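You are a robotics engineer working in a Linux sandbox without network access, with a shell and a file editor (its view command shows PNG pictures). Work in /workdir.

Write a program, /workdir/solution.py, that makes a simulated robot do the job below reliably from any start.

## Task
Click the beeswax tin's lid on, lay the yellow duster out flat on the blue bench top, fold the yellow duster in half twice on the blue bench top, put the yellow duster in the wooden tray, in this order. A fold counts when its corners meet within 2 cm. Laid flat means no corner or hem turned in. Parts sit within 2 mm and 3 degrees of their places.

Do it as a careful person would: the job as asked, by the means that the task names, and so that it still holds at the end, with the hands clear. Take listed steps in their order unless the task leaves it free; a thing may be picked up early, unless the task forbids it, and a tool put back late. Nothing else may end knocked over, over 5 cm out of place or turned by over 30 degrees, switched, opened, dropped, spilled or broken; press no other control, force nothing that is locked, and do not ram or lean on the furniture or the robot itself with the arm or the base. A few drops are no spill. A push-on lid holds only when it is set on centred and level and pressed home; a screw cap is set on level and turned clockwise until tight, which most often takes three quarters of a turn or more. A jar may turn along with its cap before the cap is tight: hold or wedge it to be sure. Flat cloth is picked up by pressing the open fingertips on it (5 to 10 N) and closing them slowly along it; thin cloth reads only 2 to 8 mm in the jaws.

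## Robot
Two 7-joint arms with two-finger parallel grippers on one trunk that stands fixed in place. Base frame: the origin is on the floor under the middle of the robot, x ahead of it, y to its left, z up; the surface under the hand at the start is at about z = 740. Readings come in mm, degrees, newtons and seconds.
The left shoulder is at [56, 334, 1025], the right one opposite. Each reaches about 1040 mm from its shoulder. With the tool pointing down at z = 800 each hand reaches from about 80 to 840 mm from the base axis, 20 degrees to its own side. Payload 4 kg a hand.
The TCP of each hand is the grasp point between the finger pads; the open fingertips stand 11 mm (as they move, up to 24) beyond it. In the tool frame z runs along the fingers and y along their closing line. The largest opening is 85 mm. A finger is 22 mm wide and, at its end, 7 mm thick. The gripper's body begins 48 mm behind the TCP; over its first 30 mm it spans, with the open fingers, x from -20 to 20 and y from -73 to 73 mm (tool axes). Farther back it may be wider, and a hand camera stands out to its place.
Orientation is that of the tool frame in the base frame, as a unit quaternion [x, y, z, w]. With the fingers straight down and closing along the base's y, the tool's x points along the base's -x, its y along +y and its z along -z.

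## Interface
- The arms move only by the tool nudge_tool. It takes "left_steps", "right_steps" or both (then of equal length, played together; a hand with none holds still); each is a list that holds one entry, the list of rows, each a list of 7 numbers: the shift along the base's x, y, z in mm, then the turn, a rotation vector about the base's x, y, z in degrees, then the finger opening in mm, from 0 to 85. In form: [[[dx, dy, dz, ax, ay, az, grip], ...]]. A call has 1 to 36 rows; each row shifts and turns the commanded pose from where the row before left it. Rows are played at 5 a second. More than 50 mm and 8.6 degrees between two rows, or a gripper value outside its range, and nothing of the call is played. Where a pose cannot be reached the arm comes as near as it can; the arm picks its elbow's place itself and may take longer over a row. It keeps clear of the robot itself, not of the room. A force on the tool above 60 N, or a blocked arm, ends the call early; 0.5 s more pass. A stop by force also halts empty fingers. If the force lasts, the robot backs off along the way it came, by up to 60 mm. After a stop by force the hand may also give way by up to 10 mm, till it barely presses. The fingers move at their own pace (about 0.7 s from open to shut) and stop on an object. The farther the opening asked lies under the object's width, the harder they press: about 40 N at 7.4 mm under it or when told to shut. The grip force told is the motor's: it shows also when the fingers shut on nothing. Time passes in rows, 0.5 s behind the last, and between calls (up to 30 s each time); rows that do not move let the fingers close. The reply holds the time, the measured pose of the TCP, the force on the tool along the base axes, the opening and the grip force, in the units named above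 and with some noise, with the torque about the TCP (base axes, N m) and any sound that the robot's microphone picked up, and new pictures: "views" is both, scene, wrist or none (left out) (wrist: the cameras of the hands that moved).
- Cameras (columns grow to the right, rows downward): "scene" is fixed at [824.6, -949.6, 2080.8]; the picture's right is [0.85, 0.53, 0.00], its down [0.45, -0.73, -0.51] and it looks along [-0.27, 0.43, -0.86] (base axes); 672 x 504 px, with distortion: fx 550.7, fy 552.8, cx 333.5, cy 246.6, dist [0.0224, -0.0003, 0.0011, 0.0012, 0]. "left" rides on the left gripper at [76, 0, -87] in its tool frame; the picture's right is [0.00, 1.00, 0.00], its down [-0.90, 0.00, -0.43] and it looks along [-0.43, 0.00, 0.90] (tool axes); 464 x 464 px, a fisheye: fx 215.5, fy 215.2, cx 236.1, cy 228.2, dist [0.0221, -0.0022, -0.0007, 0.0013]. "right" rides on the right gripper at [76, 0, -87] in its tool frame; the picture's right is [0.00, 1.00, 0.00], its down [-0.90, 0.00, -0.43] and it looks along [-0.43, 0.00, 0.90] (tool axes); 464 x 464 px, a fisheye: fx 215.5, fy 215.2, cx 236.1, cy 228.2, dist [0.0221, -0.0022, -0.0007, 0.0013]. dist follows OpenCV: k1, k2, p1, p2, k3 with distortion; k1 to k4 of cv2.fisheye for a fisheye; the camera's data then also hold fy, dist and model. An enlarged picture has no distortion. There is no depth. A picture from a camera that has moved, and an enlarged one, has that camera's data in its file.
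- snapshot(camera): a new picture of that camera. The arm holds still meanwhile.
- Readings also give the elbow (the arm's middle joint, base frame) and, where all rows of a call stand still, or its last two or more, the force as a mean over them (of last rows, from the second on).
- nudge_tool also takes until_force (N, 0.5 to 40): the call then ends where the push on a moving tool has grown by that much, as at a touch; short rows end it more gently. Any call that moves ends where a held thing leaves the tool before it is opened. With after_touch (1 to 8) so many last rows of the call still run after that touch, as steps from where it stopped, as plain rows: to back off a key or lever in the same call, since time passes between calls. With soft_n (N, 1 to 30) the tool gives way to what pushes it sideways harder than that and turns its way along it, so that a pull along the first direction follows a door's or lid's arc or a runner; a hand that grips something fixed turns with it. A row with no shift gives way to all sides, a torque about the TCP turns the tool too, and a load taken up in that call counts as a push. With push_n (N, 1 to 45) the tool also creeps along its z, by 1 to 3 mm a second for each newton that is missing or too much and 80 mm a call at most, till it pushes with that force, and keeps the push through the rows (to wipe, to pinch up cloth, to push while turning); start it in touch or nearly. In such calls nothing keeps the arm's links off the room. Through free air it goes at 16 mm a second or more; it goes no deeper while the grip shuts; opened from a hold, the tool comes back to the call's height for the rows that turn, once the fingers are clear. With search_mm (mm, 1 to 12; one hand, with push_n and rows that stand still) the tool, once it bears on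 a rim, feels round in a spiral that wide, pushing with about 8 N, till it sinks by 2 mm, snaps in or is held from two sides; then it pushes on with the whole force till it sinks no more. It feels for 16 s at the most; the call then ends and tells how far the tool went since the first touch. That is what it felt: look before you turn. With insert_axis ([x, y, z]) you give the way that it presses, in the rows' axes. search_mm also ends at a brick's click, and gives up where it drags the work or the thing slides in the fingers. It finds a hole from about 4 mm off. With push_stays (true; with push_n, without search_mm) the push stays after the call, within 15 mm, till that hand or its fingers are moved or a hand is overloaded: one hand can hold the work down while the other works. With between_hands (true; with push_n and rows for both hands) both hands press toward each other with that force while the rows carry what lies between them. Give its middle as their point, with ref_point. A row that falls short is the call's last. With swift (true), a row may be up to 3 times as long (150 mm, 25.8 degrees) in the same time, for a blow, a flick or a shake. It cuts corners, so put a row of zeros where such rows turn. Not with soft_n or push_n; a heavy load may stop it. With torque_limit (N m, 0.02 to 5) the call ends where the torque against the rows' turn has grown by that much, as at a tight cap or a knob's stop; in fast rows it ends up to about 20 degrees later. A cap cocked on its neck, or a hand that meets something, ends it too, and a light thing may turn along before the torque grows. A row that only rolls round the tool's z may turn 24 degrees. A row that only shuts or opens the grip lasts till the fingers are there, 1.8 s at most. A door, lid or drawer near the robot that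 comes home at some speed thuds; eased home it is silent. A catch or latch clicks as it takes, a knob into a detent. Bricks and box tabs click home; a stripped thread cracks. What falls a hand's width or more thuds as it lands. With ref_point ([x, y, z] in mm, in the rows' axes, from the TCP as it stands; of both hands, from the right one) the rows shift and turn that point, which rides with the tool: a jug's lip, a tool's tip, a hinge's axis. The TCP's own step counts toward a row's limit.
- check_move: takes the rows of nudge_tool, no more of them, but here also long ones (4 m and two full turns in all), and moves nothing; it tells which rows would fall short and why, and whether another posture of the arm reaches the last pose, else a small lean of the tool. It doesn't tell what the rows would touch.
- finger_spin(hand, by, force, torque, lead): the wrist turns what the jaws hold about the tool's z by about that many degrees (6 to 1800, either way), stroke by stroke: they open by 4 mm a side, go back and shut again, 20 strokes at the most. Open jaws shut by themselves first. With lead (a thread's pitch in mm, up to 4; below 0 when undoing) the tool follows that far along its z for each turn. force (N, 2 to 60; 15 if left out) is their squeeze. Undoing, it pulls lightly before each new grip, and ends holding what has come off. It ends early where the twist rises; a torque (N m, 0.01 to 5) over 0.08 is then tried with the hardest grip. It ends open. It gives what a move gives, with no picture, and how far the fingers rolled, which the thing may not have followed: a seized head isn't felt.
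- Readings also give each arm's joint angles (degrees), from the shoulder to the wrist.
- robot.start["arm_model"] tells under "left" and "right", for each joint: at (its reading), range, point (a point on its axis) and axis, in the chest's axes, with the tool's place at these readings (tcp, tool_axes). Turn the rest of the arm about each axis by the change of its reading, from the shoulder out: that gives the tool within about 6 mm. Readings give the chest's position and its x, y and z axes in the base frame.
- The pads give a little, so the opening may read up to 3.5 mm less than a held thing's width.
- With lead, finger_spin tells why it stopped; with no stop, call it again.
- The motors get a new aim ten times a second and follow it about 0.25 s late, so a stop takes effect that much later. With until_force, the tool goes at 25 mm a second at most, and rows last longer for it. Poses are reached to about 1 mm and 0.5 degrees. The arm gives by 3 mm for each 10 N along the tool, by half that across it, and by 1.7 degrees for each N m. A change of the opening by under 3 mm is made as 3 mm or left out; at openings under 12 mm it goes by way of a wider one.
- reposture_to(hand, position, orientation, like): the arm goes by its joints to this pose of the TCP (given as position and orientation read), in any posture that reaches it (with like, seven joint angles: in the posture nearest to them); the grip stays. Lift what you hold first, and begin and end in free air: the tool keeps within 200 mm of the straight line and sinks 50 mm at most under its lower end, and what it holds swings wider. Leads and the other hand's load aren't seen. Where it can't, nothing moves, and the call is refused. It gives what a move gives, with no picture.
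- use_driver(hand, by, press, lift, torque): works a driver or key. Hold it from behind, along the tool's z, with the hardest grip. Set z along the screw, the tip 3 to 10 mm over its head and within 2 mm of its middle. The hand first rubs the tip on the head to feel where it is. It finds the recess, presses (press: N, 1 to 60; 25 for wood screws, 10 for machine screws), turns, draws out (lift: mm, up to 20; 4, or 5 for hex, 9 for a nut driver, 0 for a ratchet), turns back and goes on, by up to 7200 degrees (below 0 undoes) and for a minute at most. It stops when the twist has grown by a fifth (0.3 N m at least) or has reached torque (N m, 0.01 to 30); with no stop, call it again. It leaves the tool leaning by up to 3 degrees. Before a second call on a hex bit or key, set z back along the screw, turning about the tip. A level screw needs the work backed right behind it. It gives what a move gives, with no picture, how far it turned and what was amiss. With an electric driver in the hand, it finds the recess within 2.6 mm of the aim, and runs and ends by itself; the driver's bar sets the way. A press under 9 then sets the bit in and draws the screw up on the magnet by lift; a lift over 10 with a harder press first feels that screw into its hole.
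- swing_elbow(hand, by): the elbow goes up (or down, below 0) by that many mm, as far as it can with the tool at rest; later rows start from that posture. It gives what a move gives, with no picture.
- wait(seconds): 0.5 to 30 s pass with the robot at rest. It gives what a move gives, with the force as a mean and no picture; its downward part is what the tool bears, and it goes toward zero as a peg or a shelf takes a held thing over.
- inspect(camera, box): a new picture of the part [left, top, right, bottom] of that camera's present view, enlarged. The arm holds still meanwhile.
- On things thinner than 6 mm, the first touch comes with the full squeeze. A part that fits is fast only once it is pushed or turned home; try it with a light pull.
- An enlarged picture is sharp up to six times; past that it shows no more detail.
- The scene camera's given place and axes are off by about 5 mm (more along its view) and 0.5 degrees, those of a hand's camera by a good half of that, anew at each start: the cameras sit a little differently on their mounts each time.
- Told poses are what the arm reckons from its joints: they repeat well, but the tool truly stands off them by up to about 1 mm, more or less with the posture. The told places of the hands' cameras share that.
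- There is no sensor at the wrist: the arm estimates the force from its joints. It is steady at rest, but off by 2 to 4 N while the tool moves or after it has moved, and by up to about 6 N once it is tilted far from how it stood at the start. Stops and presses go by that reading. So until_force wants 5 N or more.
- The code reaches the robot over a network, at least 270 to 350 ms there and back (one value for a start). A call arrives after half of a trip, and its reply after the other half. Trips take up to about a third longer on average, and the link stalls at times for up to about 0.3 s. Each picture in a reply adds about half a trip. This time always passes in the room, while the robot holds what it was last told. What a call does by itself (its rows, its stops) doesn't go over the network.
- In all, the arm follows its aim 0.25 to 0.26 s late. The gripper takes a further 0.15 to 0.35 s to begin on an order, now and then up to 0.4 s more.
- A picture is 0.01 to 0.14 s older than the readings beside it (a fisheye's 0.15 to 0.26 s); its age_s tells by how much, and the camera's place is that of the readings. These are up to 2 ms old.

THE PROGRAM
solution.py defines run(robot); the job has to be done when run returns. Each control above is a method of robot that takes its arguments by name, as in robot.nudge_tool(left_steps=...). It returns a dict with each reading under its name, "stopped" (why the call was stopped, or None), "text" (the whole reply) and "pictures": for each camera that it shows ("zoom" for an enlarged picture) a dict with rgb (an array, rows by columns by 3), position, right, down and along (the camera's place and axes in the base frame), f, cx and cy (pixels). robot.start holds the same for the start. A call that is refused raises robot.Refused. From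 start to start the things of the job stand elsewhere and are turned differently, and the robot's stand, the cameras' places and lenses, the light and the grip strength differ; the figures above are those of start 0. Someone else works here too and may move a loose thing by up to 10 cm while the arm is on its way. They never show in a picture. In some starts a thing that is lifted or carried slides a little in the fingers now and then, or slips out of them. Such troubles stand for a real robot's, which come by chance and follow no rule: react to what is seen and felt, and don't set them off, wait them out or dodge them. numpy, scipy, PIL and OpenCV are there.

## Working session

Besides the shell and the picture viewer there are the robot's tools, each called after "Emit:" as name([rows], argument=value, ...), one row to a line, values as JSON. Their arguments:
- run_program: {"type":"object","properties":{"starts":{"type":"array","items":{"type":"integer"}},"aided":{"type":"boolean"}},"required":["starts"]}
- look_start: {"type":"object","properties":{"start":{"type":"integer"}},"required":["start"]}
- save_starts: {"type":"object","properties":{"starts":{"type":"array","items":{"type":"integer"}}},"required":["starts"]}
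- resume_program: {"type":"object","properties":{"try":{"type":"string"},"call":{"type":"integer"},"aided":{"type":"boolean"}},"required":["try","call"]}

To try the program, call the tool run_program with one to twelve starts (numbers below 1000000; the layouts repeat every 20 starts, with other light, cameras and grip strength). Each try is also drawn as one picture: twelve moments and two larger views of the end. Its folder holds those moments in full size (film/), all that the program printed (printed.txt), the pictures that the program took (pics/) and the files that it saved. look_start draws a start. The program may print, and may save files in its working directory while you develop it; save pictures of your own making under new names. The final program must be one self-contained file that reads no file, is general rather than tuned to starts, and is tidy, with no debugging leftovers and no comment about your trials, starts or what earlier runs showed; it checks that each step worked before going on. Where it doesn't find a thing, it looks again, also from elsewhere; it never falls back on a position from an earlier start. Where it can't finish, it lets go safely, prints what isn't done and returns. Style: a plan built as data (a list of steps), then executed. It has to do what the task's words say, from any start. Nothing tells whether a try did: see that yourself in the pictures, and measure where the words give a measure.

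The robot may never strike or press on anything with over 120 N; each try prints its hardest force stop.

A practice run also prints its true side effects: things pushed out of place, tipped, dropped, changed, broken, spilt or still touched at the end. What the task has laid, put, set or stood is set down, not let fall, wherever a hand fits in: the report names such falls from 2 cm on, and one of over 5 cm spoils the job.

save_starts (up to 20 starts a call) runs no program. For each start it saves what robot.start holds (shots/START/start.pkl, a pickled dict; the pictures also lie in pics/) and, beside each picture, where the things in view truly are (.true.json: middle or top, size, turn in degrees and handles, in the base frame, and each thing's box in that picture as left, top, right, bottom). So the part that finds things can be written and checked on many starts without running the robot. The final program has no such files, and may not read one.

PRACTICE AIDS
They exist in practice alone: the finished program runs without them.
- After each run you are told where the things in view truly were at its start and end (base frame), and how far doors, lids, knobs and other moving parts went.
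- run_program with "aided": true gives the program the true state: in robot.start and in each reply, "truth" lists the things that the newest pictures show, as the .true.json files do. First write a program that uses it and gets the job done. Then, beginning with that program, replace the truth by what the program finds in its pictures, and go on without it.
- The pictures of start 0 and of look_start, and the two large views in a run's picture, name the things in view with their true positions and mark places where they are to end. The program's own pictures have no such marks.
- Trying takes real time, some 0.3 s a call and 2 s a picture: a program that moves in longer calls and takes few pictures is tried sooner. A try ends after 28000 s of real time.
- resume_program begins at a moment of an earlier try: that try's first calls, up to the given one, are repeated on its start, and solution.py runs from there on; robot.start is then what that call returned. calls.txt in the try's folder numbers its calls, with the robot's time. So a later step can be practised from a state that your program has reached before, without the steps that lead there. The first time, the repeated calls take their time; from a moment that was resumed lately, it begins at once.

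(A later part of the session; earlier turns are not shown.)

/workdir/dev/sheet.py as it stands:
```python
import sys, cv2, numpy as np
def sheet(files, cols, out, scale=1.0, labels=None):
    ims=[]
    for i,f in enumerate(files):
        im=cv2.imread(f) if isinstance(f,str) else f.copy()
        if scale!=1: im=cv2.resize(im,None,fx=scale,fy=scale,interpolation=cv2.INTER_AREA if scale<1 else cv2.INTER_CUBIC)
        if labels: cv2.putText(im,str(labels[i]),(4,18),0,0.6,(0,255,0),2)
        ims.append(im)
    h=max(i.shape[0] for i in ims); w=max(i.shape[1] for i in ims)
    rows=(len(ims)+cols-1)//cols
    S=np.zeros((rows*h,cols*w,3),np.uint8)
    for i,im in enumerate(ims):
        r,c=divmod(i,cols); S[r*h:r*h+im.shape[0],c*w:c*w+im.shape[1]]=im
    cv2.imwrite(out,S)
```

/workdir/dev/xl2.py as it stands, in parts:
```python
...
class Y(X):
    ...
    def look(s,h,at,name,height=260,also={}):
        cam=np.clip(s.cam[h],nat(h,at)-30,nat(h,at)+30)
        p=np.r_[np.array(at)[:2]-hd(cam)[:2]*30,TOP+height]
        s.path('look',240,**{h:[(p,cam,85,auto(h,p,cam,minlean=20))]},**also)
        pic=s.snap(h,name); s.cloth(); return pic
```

```bash
cd /workdir/dev; cat act.py; cat dbg.py e8.py draw.py
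```

```text
# ---------------------------------------------------------------- planning

class Bite(namedtuple("Bite", "point way opening")):
    """A pinch: the inner finger rests on `point` while the outer one sweeps up to it along `way`."""

    def middle(self):
        return self.point - self.way * self.opening / 2

    def fingers(self):
        return np.array([self.point - self.way * (self.opening + 4), self.point + self.way * 4])

    def span(self):
        return np.linspace(self.point - self.way * self.opening, self.point, 6)


# A carry takes each hand from its bite and first pose through a path, and lets go at the path's end.
Carry = namedtuple("Carry", "bites poses paths")


def other(hand):
    return HANDS[1 - HANDS.index(hand)]


def parked(hand):
    tip = np.array([400.0, 480.0 * SIDE[hand], 1030.0])
    return Pose(tip, outward(hand, tip), np.zeros(2))


def look_pose(hand, target, height):
    """A pose from which the hand's camera sees a place from above, clear of the fingers."""
    yaw = outward(hand, target)
    way = heading(yaw)
    poses = [Pose(above(target - way * (60 + height * np.tan(np.radians(lean))), height), yaw, way * lean)
             for lean in range(0, 46, 3)]
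    return min(poses, key=lambda pose: overreach(hand, pose.tip, pose.lean))


def pinch_pose(hand, bite, then=0.0):
    middle = bite.middle()
    return level_pose(hand, above(middle, 2.5), yaw_for(hand, middle, bite.way, then))


def landing_pose(hand, point, yaw):
    return level_pose(hand, above(point, 5), yaw) or free_pose(hand, above(point, 8), yaw)


def lay_places(bench, travel, length, width, lead):
    """End points for a drag along `travel`, each with the cost of the strip of bench that it covers."""
    ends = np.mgrid[330:800:10, -420:421:10].reshape(2, -1).T.astype(float)
    back, side = (a.ravel() for a in np.meshgrid(np.linspace(-lead, length - lead, 13), np.linspace(-0.5, 0.5, 9)))
    way = heading(travel)
    spots = ends[:, None] - np.outer(back, way) + np.outer(side * width, across(way))
    x, y = spots[..., 0], abs(spots[..., 1])
    cost = (np.maximum(35 - bench.clearance(spots), 0) ** 2 + 0.01 * np.maximum(y - 180, 0) ** 2
            + 0.1 * np.maximum(np.maximum(x - 740, 360 - x), 0) ** 2)
    return ends, cost.mean(axis=1)


def hem_bite(duster, bench, run, slant):
    """A bite near the first end of a length of hem, on a single layer if there is one, or None."""
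    bites = []
    for index in range(min(len(run) // 3, 20)):
        along = unit(run[index + 9] - run[index + 3])
        inward = across(along) * np.sign(across(along) @ (duster.centre - run[index]))
        way = inward * np.cos(np.radians(slant)) + along * np.sin(np.radians(slant))
        bite = Bite(run[index] + 9 * inward + (9 if slant else 13) * along + way * 44, way, 44.0)
        if bench.clearance(bite.fingers()).min() > 15 and duster.view.read(duster.mask, bite.span()[1:]).all():
            layered = duster.view.read(duster.from_inner_hem, bite.span()).min() < 13
            bites.append((index + 16 * layered, bite))
    return min(bites, key=lambda entry: entry[0])[1] if bites else None


def hem_carry(bench, bites, travel):
    """Both hands hang the duster up by one hem and drag it down flat along `travel`, or None."""
    left, right = (bites[hand].point for hand in HANDS)
    turn = wrap(90 - azimuth(left - right))
    poses = {hand: pinch_pose(hand, bites[hand], turn) for hand in HANDS}
    if abs(turn) > 100 or None in poses.values():
        return None
    ends, costs = lay_places(bench, travel, DUSTER, DUSTER, 40)
    way, origin = heading(travel), (left + right) / 2
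    starts = ends[:, 0] - 390 * way[0]
    end = ends[np.argmin(costs + 1e4 * ((starts < 300) | (starts > bench.front + BENCH_DEPTH)))]
    start = end - way * 390
    route = [(origin + (start - origin) * share, share, height)
             for share, height in ((0, 60), (0.15, 230), (0.55, 360), (1, 375))]
    route += [(end - way * back, 1, height) for back, height in ((300, 270), (45, 25))]
    paths = {}
    for hand in HANDS:
        def offset(share):
            return SIDE[hand] * heading(90 - turn * (1 - share)) * (norm(left - right) / 2 - 2)
        paths[hand] = [free_pose(hand, above(middle + offset(share), height), poses[hand].yaw + turn * share)
                       for middle, share, height in route]
        paths[hand].append(landing_pose(hand, end + offset(1), poses[hand].yaw + turn))
    return Carry(bites, poses, paths)


def hem_carries(duster, bench):
    """Ways to spread the duster from two bites on one hem, the most promising first."""
    found = []
    for run in duster.hems(170):
        for slant in (45, 0):
            pair = [hem_bite(duster, bench, points, slant) for points in (run, run[::-1])]
            if None in pair or norm(pair[0].point - pair[1].point) < 150:
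                continue
            for travel, order in ((180, pair), (0, pair[::-1])):
                carry = hem_carry(bench, dict(zip(HANDS, order)), travel)
                if carry:
                    turn = abs(carry.paths["left"][-1].yaw - carry.poses["left"].yaw)
                    held = norm(pair[0].middle() - pair[1].middle()) + 0.6 * slant
                    found.append((held - 0.4 * turn, carry))
    return [carry for _, carry in sorted(found, key=lambda entry: -entry[0])]


def tip_carry(bench, hand, bite):
    """One hand hangs the duster up by one point and draws it out long on the bench, or None."""
    options = []
    for travel in range(0, 360, 15):
        ends, costs = lay_places(bench, travel, 450, 220, 30)
        starts = ends - heading(travel) * 500
        far = norm(starts - SHOULDER[hand][:2])
        fits = ((far > 340) & (far < 850) & (norm(ends - SHOULDER[hand][:2]) < 780)
                & (starts[:, 0] > max(bench.front, 300)) & (starts[:, 0] < bench.front + BENCH_DEPTH - 20))
        costs = costs + 120 * heading(travel)[0] ** 2 + 1e4 * ~fits
        options.append((costs.min(), travel, ends[np.argmin(costs)]))
    _, travel, end = min(options, key=lambda option: option[0])
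    way = heading(travel)
    turn = wrap(travel + 180 - azimuth(bite.way))
    pose = pinch_pose(hand, bite, np.clip(turn, -100, 100))
    if pose is None:
        return None
    start = end - way * 500
    route = [(bite.point + (start - bite.point) * share, share, height)
             for share, height in ((0, 80), (0.2, 300), (0.6, 450), (1, 480))] + [(end - way * 50, 1, 30)]

    def yaw(point, share):
        return np.clip(pose.yaw + turn * share, outward(hand, point) - 135, outward(hand, point) + 135)
    path = [free_pose(hand, above(point, height), yaw(point, share)) for point, share, height in route]
    return Carry({hand: bite}, {hand: pose}, {hand: path + [landing_pose(hand, end, yaw(end, 1))]})


def tip_carries(duster, bench, avoid):
    """Ways to draw the duster out by a point that sticks out, the most promising first."""
    def promise(tip):
        point, inward, is_corner = tip
        layered = duster.view.read(duster.from_inner_hem, point + inward * 25) < 25
        hemmed = duster.hemmed[norm(duster.outline - point) < 30].mean()
        used = sum(norm(point - place) < 70 for place in avoid)
        return norm(point - duster.centre) + 60 * is_corner + 30 * hemmed - 60 * layered - 150 * used

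    for point, inward, _ in sorted(duster.tips(), key=promise, reverse=True):
        for swing in (0, 40, -40, 80, -80):
            way = heading(azimuth(inward) + swing)
            bite = Bite(point + inward * 26 + way * 22, way, 44.0)
            if bench.clearance(bite.fingers()).min() > 15:
                for hand in sorted(HANDS, key=lambda hand: -SIDE[hand] * point[1]):
                    carry = tip_carry(bench, hand, bite) if pinch_pose(hand, bite) else None
                    if carry:
                        yield carry


# ---------------------------------------------------------------- the job

class Job:
    """The robot at its bench, with what it has seen there."""

    def __init__(self, robot):
        self.arms = Arms(robot)
        self.bench = None
        self.duster_at = None
        self.spent = []

    def snapshot(self, hand):
        return self.arms.call("snapshot", camera=hand)["pictures"][hand]

    def enlarge(self, hand, picture, points, margin=6):
        pixels = project(picture, points)
        middle, half = (pixels.max(axis=0) + pixels.min(axis=0)) / 2, np.ptp(pixels, axis=0).max() / 2 + margin
        box = np.clip([*(middle - half), *(middle + half)], 0, len(picture["rgb"]) - 1)
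        return self.arms.call("inspect", camera=hand, box=[int(edge) for edge in box])["pictures"]["zoom"]

    def survey(self):
        """Bring both arms to a posture with room for the wrists, and map the bench."""
        for hand, y in (("left", 380.0), ("right", -300.0)):
            pose = Pose(np.array([350.0, y, 1010.0]), 0.0, np.zeros(2))
            self.arms.call("reposture_to", hand=hand, position=pose.tcp().tolist(),
                           orientation=pose.rotation().as_quat().tolist(), like=[0, 10, 0, 100, 0, 70, 0])
        self.bench = Bench([self.snapshot(hand) for hand in HANDS])
        self.duster_at = Duster(self.bench.view, self.bench).centre

    def look(self, height=300.0):
        """The duster as it lies now, seen from straight above."""
        for _ in range(3):
            target = self.duster_at
            hand = "left" if target[1] > 0 else "right"
            self.arms.opening[hand] = 85.0
            self.arms.move({hand: [look_pose(hand, target, height)], other(hand): [parked(other(hand))]}, 300, 16)
            picture = self.snapshot(hand)
            self.bench.update(picture)
            rough = Duster(TopView(picture, target - 450, target + 450, 2.0), self.bench)
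            self.duster_at = (rough.outline.min(axis=0) + rough.outline.max(axis=0)) / 2
            if norm(self.duster_at - target) < 80:
                break
        close = self.enlarge(hand, picture, np.array([above(point, 0) for point in rough.outline]), 12)
        return Duster(TopView(close, rough.outline.min(axis=0) - 50, rough.outline.max(axis=0) + 50), self.bench)

    def pinch(self, bites, poses):
        """Press the open fingertips on the cloth and close them along it."""
        arms = self.arms
        arms.opening.update({hand: bite.opening for hand, bite in bites.items()})
        paths = {hand: [pose.shifted(UP * 90), pose.shifted(UP * 15), pose] for hand, pose in poses.items()}
        paths.update({hand: [parked(hand)] * 3 for hand in HANDS if hand not in bites})
        arms.move(paths, [300, 200, 60], 16)
        arms.stay(bites, 5, push_n=8)
        arms.opening.update(dict.fromkeys(bites, 0.0))
        arms.play({hand: [[*(bite.way * bite.opening * share), 0, 0, 0, 0, 0] for share in (0.2, 0.2, 0.08, 0.01, 0.01)]
                   for hand, bite in bites.items()}, push_n=8)
        weak = [hand for hand in bites if arms.state[hand + "_grip_force"] < 12]
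        if weak:
            arms.stay(weak, 1, 4.0)
            arms.stay(weak, 1, 0.0)
        if not all(1.7 < arms.gap(hand) < 16 for hand in bites):
            self.let_go(bites)
            raise Setback("the pinch did not take the cloth")

    def let_go(self, bites):
        """Open the fingers along the bench, which smooths the pinched ridge out, and lift them."""
        arms = self.arms
        ways = {}
        for hand in bites:
            pose = arms.pose(hand)
            ways[hand] = across(heading(pose.yaw)) * self.inner[hand]
        arms.stay(bites, 3, push_n=5)
        arms.opening.update({hand: bite.opening for hand, bite in bites.items()})
        arms.play({hand: [[*(-ways[hand] * bite.opening * share), 0, 0, 0, 0, bite.opening]
                          for share in (0.2, 0.2, 0.1, 0.05, 0.05)] for hand, bite in bites.items()}, push_n=5)
        arms.move({hand: [arms.pose(hand).shifted(UP * 110)] for hand in bites})

    def follow(self, paths, speed=200.0):
        """Carry cloth along paths; a hand that loses its hold goes on, so the rest is set down."""
        arms = self.arms
        for _ in range(3):
            reply = arms.play(arms.rows(paths, speed, 12.0))
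            if "left the tool" not in (reply["stopped"] or ""):
                break
            hand, path = next(iter(paths.items()))
            passed = int(np.argmin([norm(pose.tip - arms.pose(hand).tip) for pose in path[:-1]] or [0]))
            paths = {hand: path[min(passed + 1, len(path) - 1):] for hand, path in paths.items()}
        if reply["stopped"]:
            raise Setback(reply["stopped"])

    def can_do(self, carry):
        paths = {hand: [pose.shifted(UP * 90), pose, *carry.paths[hand]] for hand, pose in carry.poses.items()}
        paths.update({hand: [parked(hand)] * len(paths[other(hand)]) for hand in HANDS if hand not in paths})
        return self.arms.can_move(paths)

    def spread(self):
        """One move towards a flat duster; true if it lies flat already."""
        duster = self.look()
        note_duster(duster)
        if duster.lies_flat():
            return True
        options = itertools.chain(hem_carries(duster, self.bench), tip_carries(duster, self.bench, self.spent))
        carry = next(filter(self.can_do, itertools.islice(options, 12)), None)
        if carry is None:
            raise Setback("no part of the duster can be taken")
        note_carry(duster, carry)
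        self.inner = {hand: np.sign(across(heading(carry.poses[hand].yaw)) @ bite.way) for hand, bite in carry.bites.items()}
        self.spent += [bite.point for bite in carry.bites.values()]
        self.pinch(carry.bites, carry.poses)
        self.follow(carry.paths)
        self.let_go(carry.bites)
        path = next(iter(carry.paths.values()))
        self.spent = [path[-1].tip[:2] for path in carry.paths.values()]
        self.duster_at = np.mean(self.spent, axis=0) + unit(path[-2].tip[:2] - path[-1].tip[:2]) * 150
        return False




# ======== development only
import os, pickle, time, inspect as _insp
np.set_printoptions(precision=1, suppress=True, linewidth=200)
LOG=open('log.txt','w'); TRUTH={}; COUNT=[0,0]; LAST={}
def log(*a): print(*a,file=LOG,flush=True)
def save(p,name):
    COUNT[0]+=1; n=f'x{COUNT[0]:03d}_{name}'
    if isinstance(p,dict): cv2.imwrite(n+'.png',p['rgb'][...,::-1]); pickle.dump((p,dict(TRUTH)),open(n+'.pkl','wb'))
    else: cv2.imwrite(n+'.png',p[...,::-1])
    log('   saved',n)
def corners(): return np.array(TRUTH['yellow duster']['own_corners'])
def cloth():
    t=TRUTH.get('yellow duster')
    if t: log('   cloth',np.array(t['own_corners']).astype(int).tolist(),t['top_z'],t['lies_open'])
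_call=Arms.call
def _logged(self,control,**kw):
    for t in self.state.get('truth') or []: TRUTH.setdefault(t['name'],t)
    who=next((f.function for f in _insp.stack(0)[1:] if f.function not in ('call','play','move','stay','can_move','<lambda>','<listcomp>','<dictcomp>')),'')
    rep=_call(self,control,**kw); COUNT[1]+=1; L=self.state
    for t in rep.get('truth') or []: TRUTH[t['name']]=t
    if control=='check_move': log('   check:',' | '.join(l[:200] for l in rep['text'].split('\n') if not l.startswith(('left_','right_','chest','time'))))
    elif control in ('snapshot','inspect'): LAST[control]=next(iter(rep['pictures'].values()))
    else:
        log(f"[{who}] t={L['time']} #{COUNT[1]} real={time.time()%10000:.0f}",*[f"{h[0]}:{L[h+'_position']} F{L[h+'_force']} g{L[h+'_finger_gap']}/{L[h+'_grip_force']}" for h in HANDS],*[np.round(L[h+'_joint angles']).astype(int) for h in HANDS])
        for l in rep.get('text','').split('\n'):
            if not l.startswith(('left_','right_','chest','time')) and l.strip() and 'allow a turn' not in l: log('     >',l[:260])
    return rep
Arms.call=_logged
def xsnap(A,cam,name=None):
    p=A.call('snapshot',camera=cam)['pictures'][cam]
    if name: save(p,name)
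    return p
def xzoom(A,cam,pic,P,half,name):
    u=project(pic,np.array(P,float)); p=A.call('inspect',camera=cam,box=[int(u[0]-half),int(max(u[1]-half,0)),int(u[0]+half),int(u[1]+half)])['pictures']['zoom']; save(p,name); return p

def note_duster(D):
    cloth(); c=D.corners(); log('   SEEN area %.2f hemmed %.2f inner %d flat %s'%(D.area/DUSTER**2,D.hemmed.mean(),D.inner_hem.sum(),D.lies_flat()),norm(c-np.roll(c,1,0)),c.ravel())
    COUNT[0]+=1; LAST['n']=f'x{COUNT[0]:03d}_look'; pickle.dump((LAST['inspect'],dict(TRUTH),LAST['snapshot']),open(LAST['n']+'.pkl','wb'))
    cv2.imwrite(LAST['n']+'.png',frame(draw(D))[...,::-1])
def frame(im,size=560):
    k=min(1,size/max(im.shape[:2])); im=cv2.resize(im,None,fx=k,fy=k); o=np.zeros((size,size,3),np.uint8); o[:im.shape[0],:im.shape[1]]=im; return o
def note_carry(D,c):
    log('   CARRY',*[f'{h} bite {b.point} az {azimuth(b.way):.0f} yaw {c.poses[h].yaw:.0f} lean {c.poses[h].lean} -> {c.paths[h][-1].tip} yaw {c.paths[h][-1].yaw:.0f};' for h,b in c.bites.items()])
    cv2.imwrite(LAST['n']+'.png',frame(draw(D,[(b.point-b.way*b.opening,b.point) for b in c.bites.values()]))[...,::-1])
def run(robot):
    J=Job(robot); J.survey()
    for i in range(4):
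        try:
            if J.spread(): print('flat after',i); break
        except Setback as e: log('SETBACK',e); print(i,e)
    else: note_duster(J.look())
def draw(D,marks=()):
    v=D.view; im=v.rgb.copy(); px=lambda p:tuple(int(a) for a in np.round((np.asarray(p)[:2]-v.low)/v.step))
    im[D.inner_hem]=(255,0,255)
    for p,h in zip(D.outline,D.hemmed): cv2.circle(im,px(p),1,(0,255,0) if h else (0,0,255),-1)
    for r in D.hems(140):
        a,b=r[0],r[-1]
        n=across(unit(b-a))*-8; cv2.line(im,px(a+n),px(b+n),(255,255,255),2)
    for p,i,c in D.tips(): cv2.line(im,px(p),px(p-i*20),(255,0,0) if c else (0,0,0),3)
    for p,q in marks: cv2.line(im,px(p),px(q),(0,0,0),2); cv2.circle(im,px(q),5,(0,0,0),2)
    im=np.ascontiguousarray(im.transpose(1,0,2)[::-1,::-1])
    c=D.corners(); cv2.putText(im,f'{D.area/DUSTER**2:.2f} {D.hemmed.mean():.2f} {D.lies_flat()} '+' '.join(f'{a:.0f}' for a in norm(c-np.roll(c,1,0))),(5,im.shape[0]-8),0,0.7,(255,255,255),2)
    return im
```

```bash
cd /workdir/dev; cat multi.py looks.py lg.sh; ls ../runs; python3 multi.py 012 5 0.55 'x*look.png'
```

```text
import sys,glob,os
from sheet import sheet
# multi.py RUN cols scale pat1 pat2 ...
ds=sorted(glob.glob('/workdir/runs/%s_start*'%sys.argv[1]),key=lambda d:int(d.split('start')[-1]))
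f=[];l=[]
for d in ds:
    for pat in sys.argv[4:]:
        for a in sorted(glob.glob(d+'/'+pat)): f.append(a); l.append(d.split('start')[-1]+':'+os.path.basename(a)[:-4])
sheet(f,int(sys.argv[2]),'/workdir/dev/s.png',float(sys.argv[3]),l); print(len(f))
# looks.py RUN cols size start:index ...   raw top views with true corners
import pickle,glob,sys,os
exec(open('core.py').read()+open('see.py').read())
run,cols,size=sys.argv[1],int(sys.argv[2]),int(sys.argv[3]); ims=[]
for a in sys.argv[4:]:
    s,i=a.split(':'); fs=sorted(glob.glob(f'../runs/{run}_start{s}/x*look.pkl'))
    for f in (fs if i=='' else [fs[int(k)] for k in i.split(',')]):
        p,T=pickle.load(open(f,'rb'))[:2]; t=T['yellow duster']; C=np.array(t['own_corners']); c=np.array(t['centre'][:2]); H=int(os.environ.get('H',230))
        v=TopView(p,c-H,c+H,2*H/size); im=np.ascontiguousarray(v.rgb.transpose(1,0,2)[::-1,::-1])[:size,:size].copy()
        for k,q in enumerate(C):
            u=tuple(int(x) for x in ((c+H-q[:2])/(2*H/size))[::-1]); cv2.circle(im,u,5,(0,0,255),1); cv2.putText(im,f'{k}:{q[2]-740:.0f}',(u[0]+6,u[1]),0,0.45,(0,0,255),1)
        cv2.putText(im,f"{s}:{os.path.basename(f)[1:4]} open {t['lies_open']}",(4,16),0,0.55,(255,255,255),2); ims.append(im)
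while len(ims)%cols: ims.append(ims[0]*0)
cv2.imwrite('s.png',np.vstack([np.hstack(ims[i:i+cols]) for i in range(0,len(ims),cols)])[...,::-1])
#!/bin/bash
cat /workdir/runs/$1*/log.txt | sed -e 's/ real=[0-9]*//' -e 's/\] \[[-0-9 ]*\]$/]/' -e 's/ \[[-0-9 ]*\]$//' | grep -v saved | cut -c1-200
002_start0
003_start0
004_start1
004_start2
004_start3
004_start4
005_start0
005_start1
005_start2
005_start3
005_start4
005_start5
005_start6
005_start7
006_start0
006_start1
006_start2
006_start3
006_start4
006_start5
006_start6
006_start7
007_start7
008_start2
008_start4
008_start7
009_start7
010_start7
011_start7
012_start0
012_start1
012_start2
012_start3
012_start4
012_start5
012_start6
012_start7
40
```

View /workdir/dev/s.png

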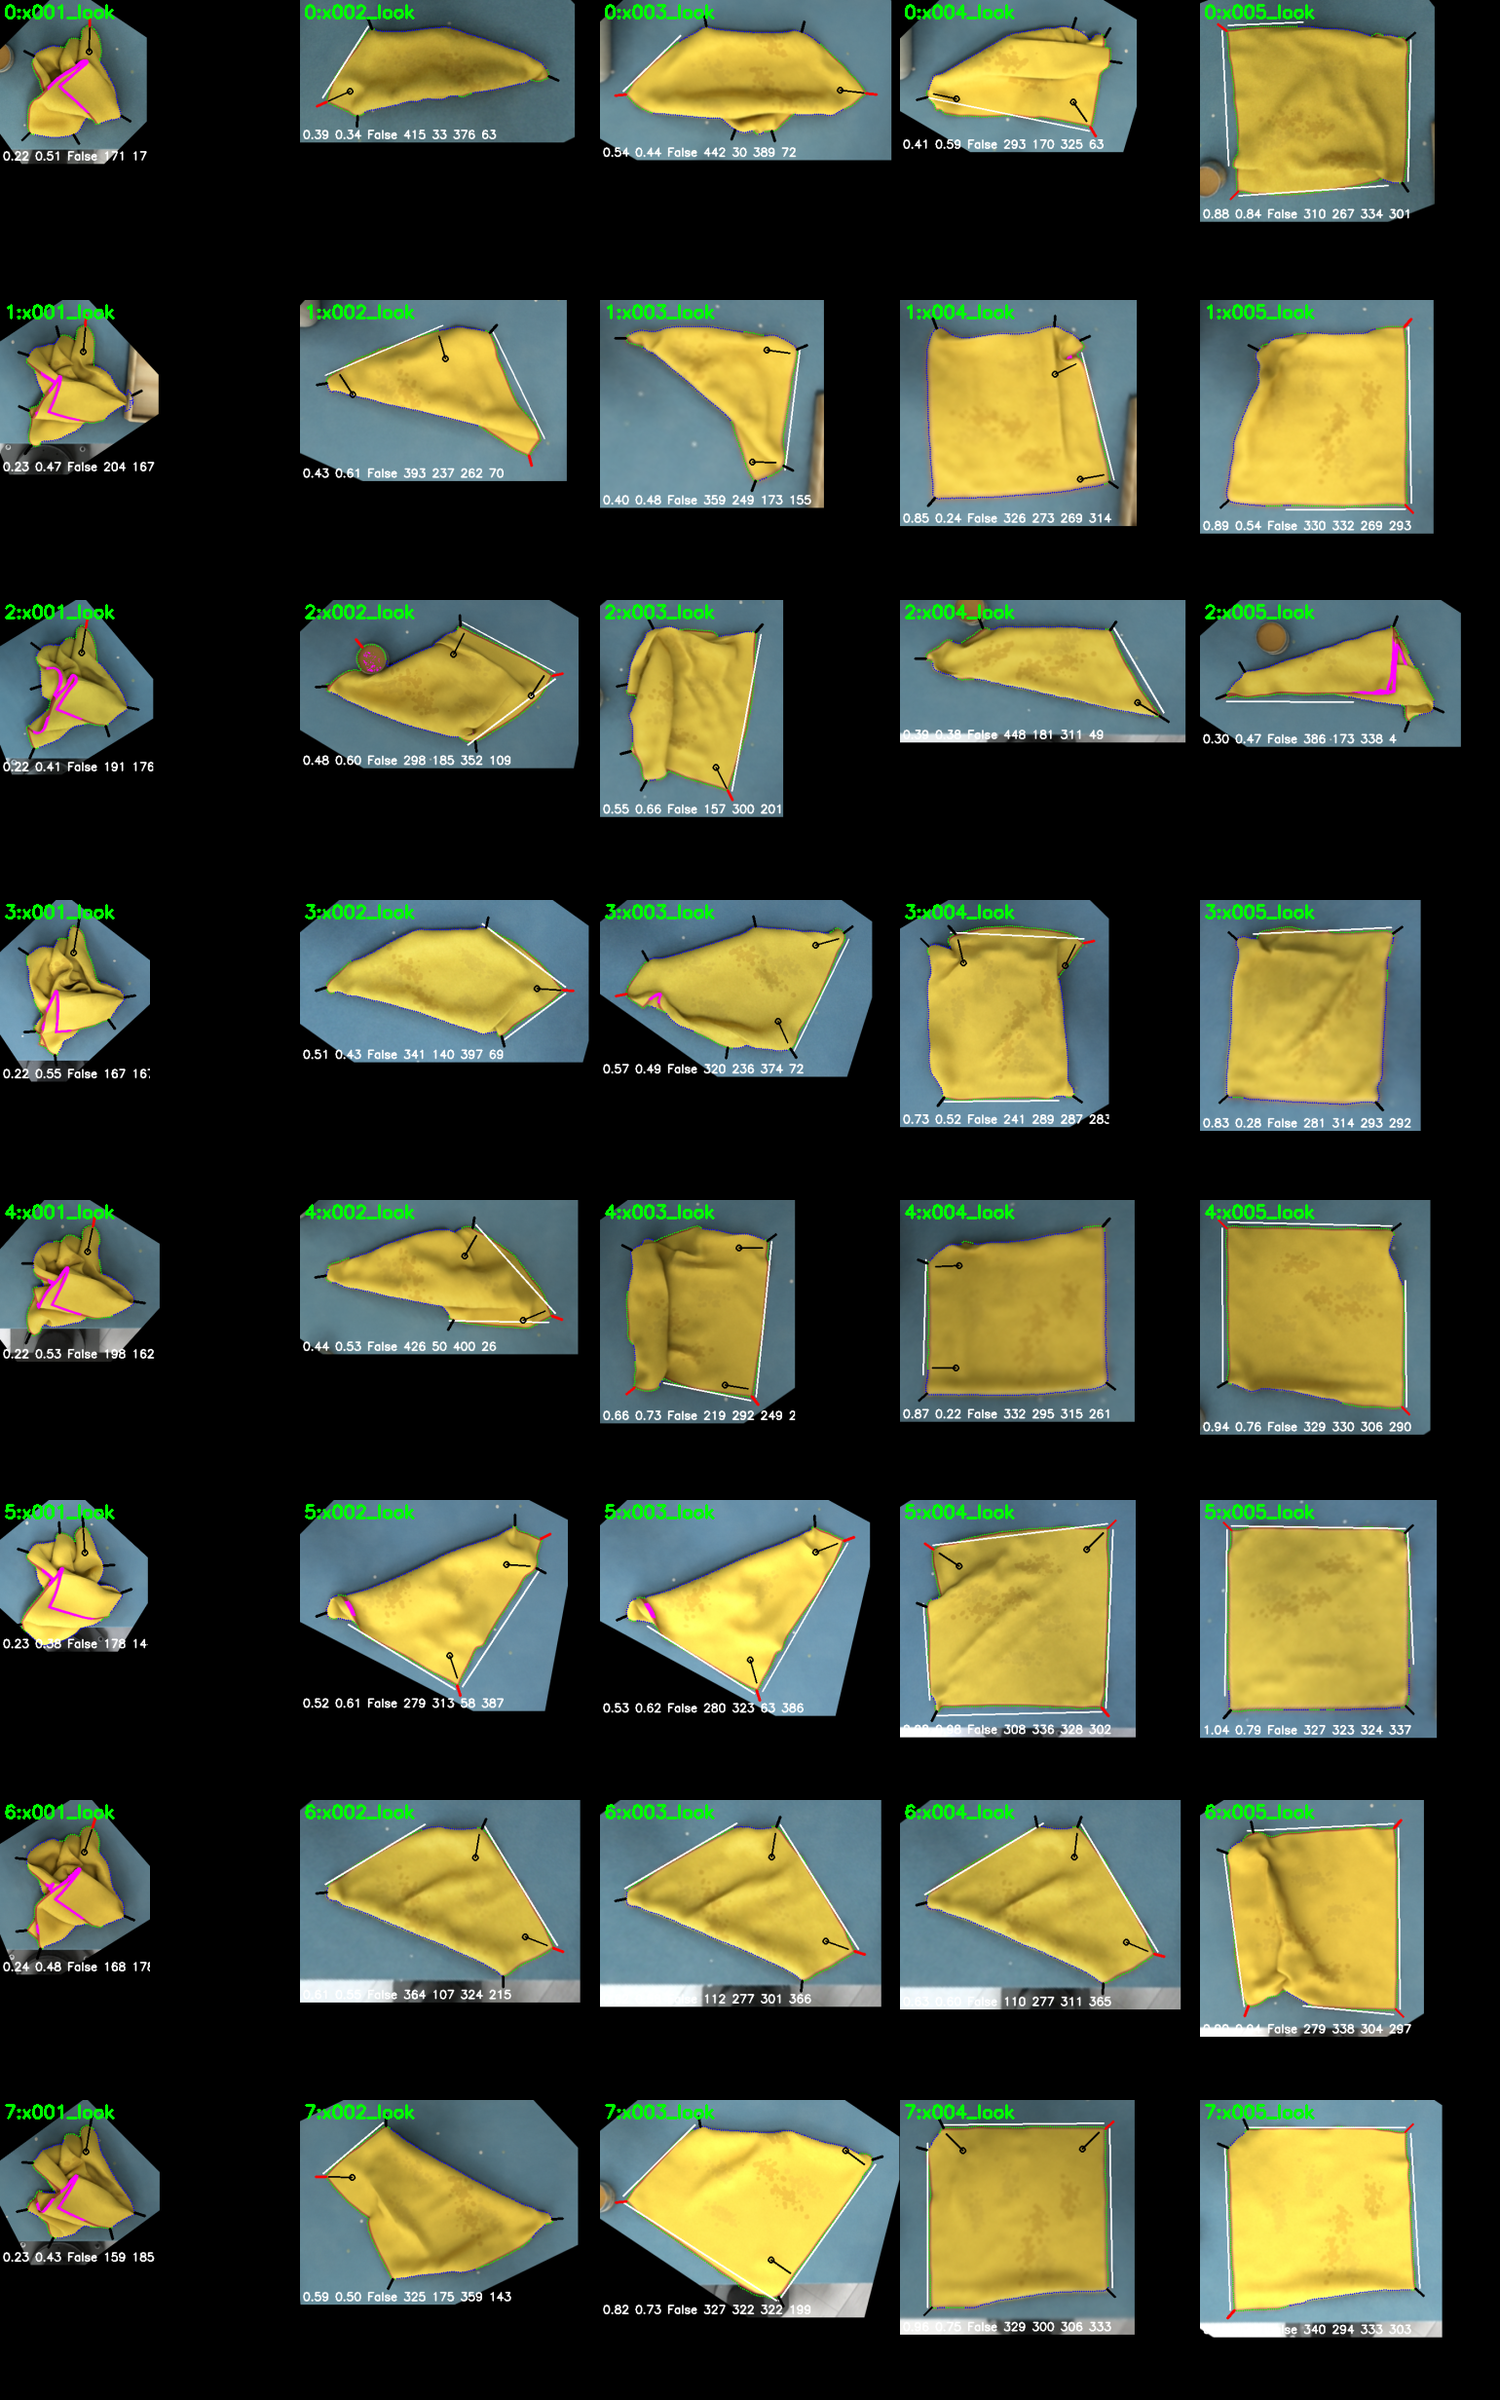

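```bash
cd /workdir/dev; tail -5 ../runs/012_start7/calls.txt | cut -c1-200; ./lg.sh 012_start7 | tail -22; cat xl2.py | head -80; python3 -c "
import pickle,glob
p,T,f=pickle.load(open(sorted(glob.glob('../runs/012_start7/x*look.pkl'))[-1],'rb')); print(p['rgb'].shape,{k:v for k,v in p.items() if k!='rgb'}); print(T['yellow duster'])"; nproc
```

```text
54 124.0 s nudge_tool
55 125.4 s nudge_tool
56 128.1 s nudge_tool
57 128.5 s snapshot
58 129.1 s inspect
[pinch] t=92.9 #39 l:[380.5, -31.6, 766.2] F[0.6, -1.2, 0.5] g2.4/9.1 r:[583.1, -168.7, 765.9] F[-0.2, -0.3, -1.2] g2.4/20.7
[follow] t=100.6 #40 l:[409.6, 112.5, 765.7] F[3.2, -1.0, 9.6] g2.7/9.1 r:[410.5, -131.1, 766.4] F[2.8, -0.7, 11.2] g2.4/21.2
[let_go] t=102.0 #41 l:[408.0, 113.0, 765.8] F[2.5, -2.7, 5.3] g2.7/9.5 r:[408.2, -131.8, 766.2] F[1.6, 0.3, 4.1] g2.4/20.9
[let_go] t=104.0 #42 l:[381.2, 114.4, 763.6] F[2.2, -1.6, 1.7] g44.4/0.0 r:[381.7, -131.2, 764.2] F[0.6, -1.4, 2.7] g44.4/1.2
[let_go] t=105.4 #43 l:[381.1, 115.2, 873.4] F[-0.1, -1.1, -0.1] g44.4/0.1 r:[380.8, -131.2, 873.3] F[-0.1, -0.5, -1.1] g44.1/0.1
[look] t=108.2 #44 l:[400.2, 479.5, 1051.7] F[0.1, -0.5, 1.0] g44.4/0.1 r:[509.8, -43.1, 1062.2] F[-0.7, -0.8, -0.9] g85.2/0.1
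   cloth [[686, -143, 741], [416, -139, 741], [350, 185, 741], [654, 156, 741]] 762.0 0.94
   SEEN area 0.96 hemmed 0.75 inner 0 flat False [328.9 299.7 305.6 333.1] [ 390.2 -143.2  689.8 -139.9  688.8  165.6  356.2  183.9]
   check: every row is in reach
   CARRY left bite [648.7 125.5] az -135 yaw -45 lean [ 0. -0.] -> [690.   99.2 745. ] yaw -46; right bite [651.8 -96.9] az 135 yaw 45 lean [0. 0.] -> [ 690.  -119.2  745. ] yaw 44;
[pinch] t=113.5 #48 l:[664.6, 141.3, 765.9] F[-0.5, -2.0, 1.2] g44.4/0.0 r:[667.3, -112.6, 765.5] F[-0.1, 0.0, -0.2] g44.1/0.0
[pinch] t=115.3 #49 l:[665.7, 141.0, 763.2] F[-2.1, -1.7, 8.5] g45.3/1.4 r:[668.6, -112.0, 762.8] F[-1.6, -1.9, 7.8] g44.7/0.8
[pinch] t=117.2 #50 l:[651.7, 126.0, 765.5] F[1.3, -0.9, 8.3] g2.7/7.6 r:[655.0, -97.0, 765.2] F[0.5, -0.5, 9.3] g2.1/2.4
[pinch] t=119.2 #51 l:[651.7, 126.0, 765.8] F[-0.1, -1.0, 2.1] g3.6/0.8 r:[655.1, -97.0, 765.6] F[-0.5, -0.6, 1.5] g3.6/0.1
[pinch] t=120.7 #52 l:[651.8, 126.1, 765.7] F[0.2, -0.6, 2.5] g2.4/20.6 r:[655.0, -96.8, 765.4] F[-0.9, -0.2, 1.3] g0.0/17.4
[let_go] t=122.1 #53 l:[652.1, 126.0, 765.6] F[-1.7, 0.7, 6.0] g2.4/21.1 r:[655.2, -97.1, 765.2] F[-1.2, -0.6, 4.0] g0.0/16.5
[let_go] t=124.0 #54 l:[671.1, 144.5, 763.5] F[-1.0, -2.3, 2.0] g44.4/0.0 r:[674.2, -114.9, 762.9] F[-1.9, 1.1, 3.6] g45.3/1.3
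[let_go] t=125.4 #55 l:[670.5, 144.9, 871.5] F[-0.7, -1.3, -0.2] g44.4/0.0 r:[673.6, -115.6, 870.9] F[0.3, -0.4, -1.1] g44.4/0.1
SETBACK the pinch did not take the cloth
[look] t=128.1 #56 l:[475.1, 57.5, 1063.5] F[0.9, -0.6, -0.1] g84.9/0.1 r:[399.3, -480.1, 1052.7] F[-0.5, -0.1, -1.5] g44.4/0.1
   cloth [[682, -134, 741], [419, -138, 741], [351, 187, 741], [656, 163, 741]] 763.0 0.94
   SEEN area 0.98 hemmed 0.79 inner 0 flat False [339.7 293.8 332.5 302.9] [ 394.1 -149.5  687.3 -130.7  656.9  200.5  354.3  187.8]
SH={'left':np.array([60,330,1025.]),'right':np.array([60,-330,1025.])}
TOP=740.
def az(v): return np.degrees(np.arctan2(v[1],v[0]))
def wrap(a): return (a+180)%360-180
def nat(h,p): return az(np.array(p)[:2]-SH[h][:2])
def auto(h,p,cam,reach=695,minlean=0):
    p=np.array(p,float); to=nat(h,p); lean=max(minlean,(p[2]-1030)/5)
    while lean<80 and np.linalg.norm(p-310*(np.sin(np.radians(lean))*hd(to)-[0,0,np.cos(np.radians(lean))])-SH[h])>reach: lean+=1
    return ori(cam,lean,to)
def ortho(pic,x0,x1,y0,y1,res=1.,z=TOP):
    xs=np.arange(x1,x0,-res); ys=np.arange(y1,y0,-res); Xg,Yg=np.meshgrid(xs,ys,indexing='ij')
    uv=project(pic,np.c_[Xg.ravel(),Yg.ravel(),np.full(Xg.size,z)]).reshape(*Xg.shape,2).astype(np.float32)
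    return cv2.remap(pic['rgb'],uv[...,0],uv[...,1],cv2.INTER_LINEAR),Xg,Yg
def clothmask(im):
    h=cv2.cvtColor(cv2.GaussianBlur(im,(0,0),1),cv2.COLOR_RGB2HSV).astype(int)
    m=((h[...,0]<36)|(h[...,0]>176))&(h[...,1]>140)&(h[...,2]>50)
    n,lab,st,_=cv2.connectedComponentsWithStats(cv2.morphologyEx(m.astype(np.uint8),cv2.MORPH_OPEN,np.ones((3,3))))
    y=(h[...,0]>19)&(h[...,0]<36)
    k=1+np.argmax([((lab==i)&y).sum() for i in range(1,n)]); return lab==k
class Y(X):
    cam={'left':0.,'right':0.}
    def path(s,tag='path',speed=200,opts={},turn=16,**hands):
        # hands: list of (pos, cam, grip[, R]) waypoints, equal length
        K=len(next(iter(hands.values()))); rows={h:[] for h in hands}
        cur={h:(s.pos(h),s.cam[h],s.rot(h)) for h in hands}
        sp=speed if np.iterable(speed) else [speed]*K
        for k in range(K):
            n=1; tg={}
            for h,w in hands.items():
                p=cur[h][0] if w[k][0] is None else np.array(w[k][0],float); c=cur[h][1] if w[k][1] is None else w[k][1]
                R=w[k][3] if len(w[k])>3 else auto(h,p,c); tg[h]=(p,c,R)
                tilt=np.degrees(np.arccos(np.clip(R.apply([0,0,1])@cur[h][2].apply([0,0,1]),-1,1)))
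                n=max(n,np.linalg.norm(p-cur[h][0])/(sp[k]/5),np.hypot(c-cur[h][1],tilt)/turn,tilt/7)
            n=int(np.ceil(n))
            for h in hands:
                (p0,c0,R0),(p1,c1,R1)=cur[h],tg[h]
                if hands[h][k][2] is not None: s.grip[h]=hands[h][k][2]
                l0=(R0*ori(c0).inv()).as_rotvec(); l1=(R1*ori(c1).inv()).as_rotvec(); prev=R0
                for i in range(1,n+1):
                    R=Rot.from_rotvec(l0+(l1-l0)*i/n)*ori(c0+(c1-c0)*i/n)
                    rows[h].append([*((p1-p0)/n),*(R*prev.inv()).as_rotvec(degrees=True),s.grip[h]]); prev=R
                cur[h]=tg[h]; s.cam[h]=c1
        N=len(rows[h]); o=dict(opts)
        if max(np.linalg.norm(r[3:6]) for h in rows for r in rows[h])>8.4 or max(np.linalg.norm(r[:3]) for h in rows for r in rows[h])>49: o['swift']=True
        for i in range(0,N,36): rep=s.raw(tag,o,**{h:r[i:i+36] for h,r in rows.items()})
        return rep
    def camfor(s,h,p,inward):
        n=nat(h,p); a=wrap(az(inward)+90-n)
        if abs(a)>90: a=wrap(a+180)
        return n+a
    def pinch(s,variant=0,opening=36,inset=14,clear=60,**hands):
        w={}
        for h,(tip,inward) in hands.items():
            c=np.r_[np.array(tip)[:2]+inset*unit(inward[:2]),TOP+23]; cam=s.camfor(h,c,inward)
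            w[h]=[(c+[0,0,clear],cam,opening),(c+[0,0,5],cam,opening)]
        s.path('over',[240,120],**w)
        s.shut(variant,opening,*hands)
    def shut(s,variant,opening,*hands,f=7):
        Z=[0,0,0,0,0,0]
        if variant==0: rows=[Z+[opening]]*4+[Z+[0]]
        if variant==1: rows=[Z+[opening]]*4+[Z+[opening*k/4] for k in (3,2,1,0)]
        if variant==2: rows=[Z+[opening]]*4+[Z+[0]]*6
        if variant==3:
            s.raw('press',dict(push_n=f),**{h:[Z+[opening]]*4 for h in hands})
            return s.raw('shut',{},**{h:[Z+[0]] for h in hands})
        s.raw('shut%d'%variant,dict(push_n=f),**{h:rows for h in hands})
    def corners(s): return np.array(s.truth['yellow duster']['own_corners'])
    def look(s,h,at,name,height=260,also={}):
        cam=np.clip(s.cam[h],nat(h,at)-30,nat(h,at)+30)
        p=np.r_[np.array(at)[:2]-hd(cam)[:2]*30,TOP+height]
        s.path('look',240,**{h:[(p,cam,85,auto(h,p,cam,minlean=20))]},**also)
        pic=s.snap(h,name); s.cloth(); return pic
(464, 464, 3) {'position': array([ 540.7,   15.7, 1151.2]), 'right': array([-5.535e-01, -8.328e-01, -2.000e-04]), 'down': array([-0.7517,  0.4995,  0.4307]), 'along': array([-0.3587,  0.2385, -0.9025]), 'f': 238.8, 'cx': 234.8, 'cy': 413.0, 'age_s': 0.202}
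{'name': 'yellow duster', 'centre': [524.0, 26.0, 742.0], 'corners': [[351.0, 187.0, 741.0], [392.0, -143.0, 754.0], [682.0, -134.0, 741.0], [672.0, 179.0, 741.0]], 'top_z': 763.0, 'own_corners': [[682.0, -134.0, 741.0], [419.0, -138.0, 741.0], [351.0, 187.0, 741.0], [656.0, 163.0, 741.0]], 'lies_open': 0.94}
2
```

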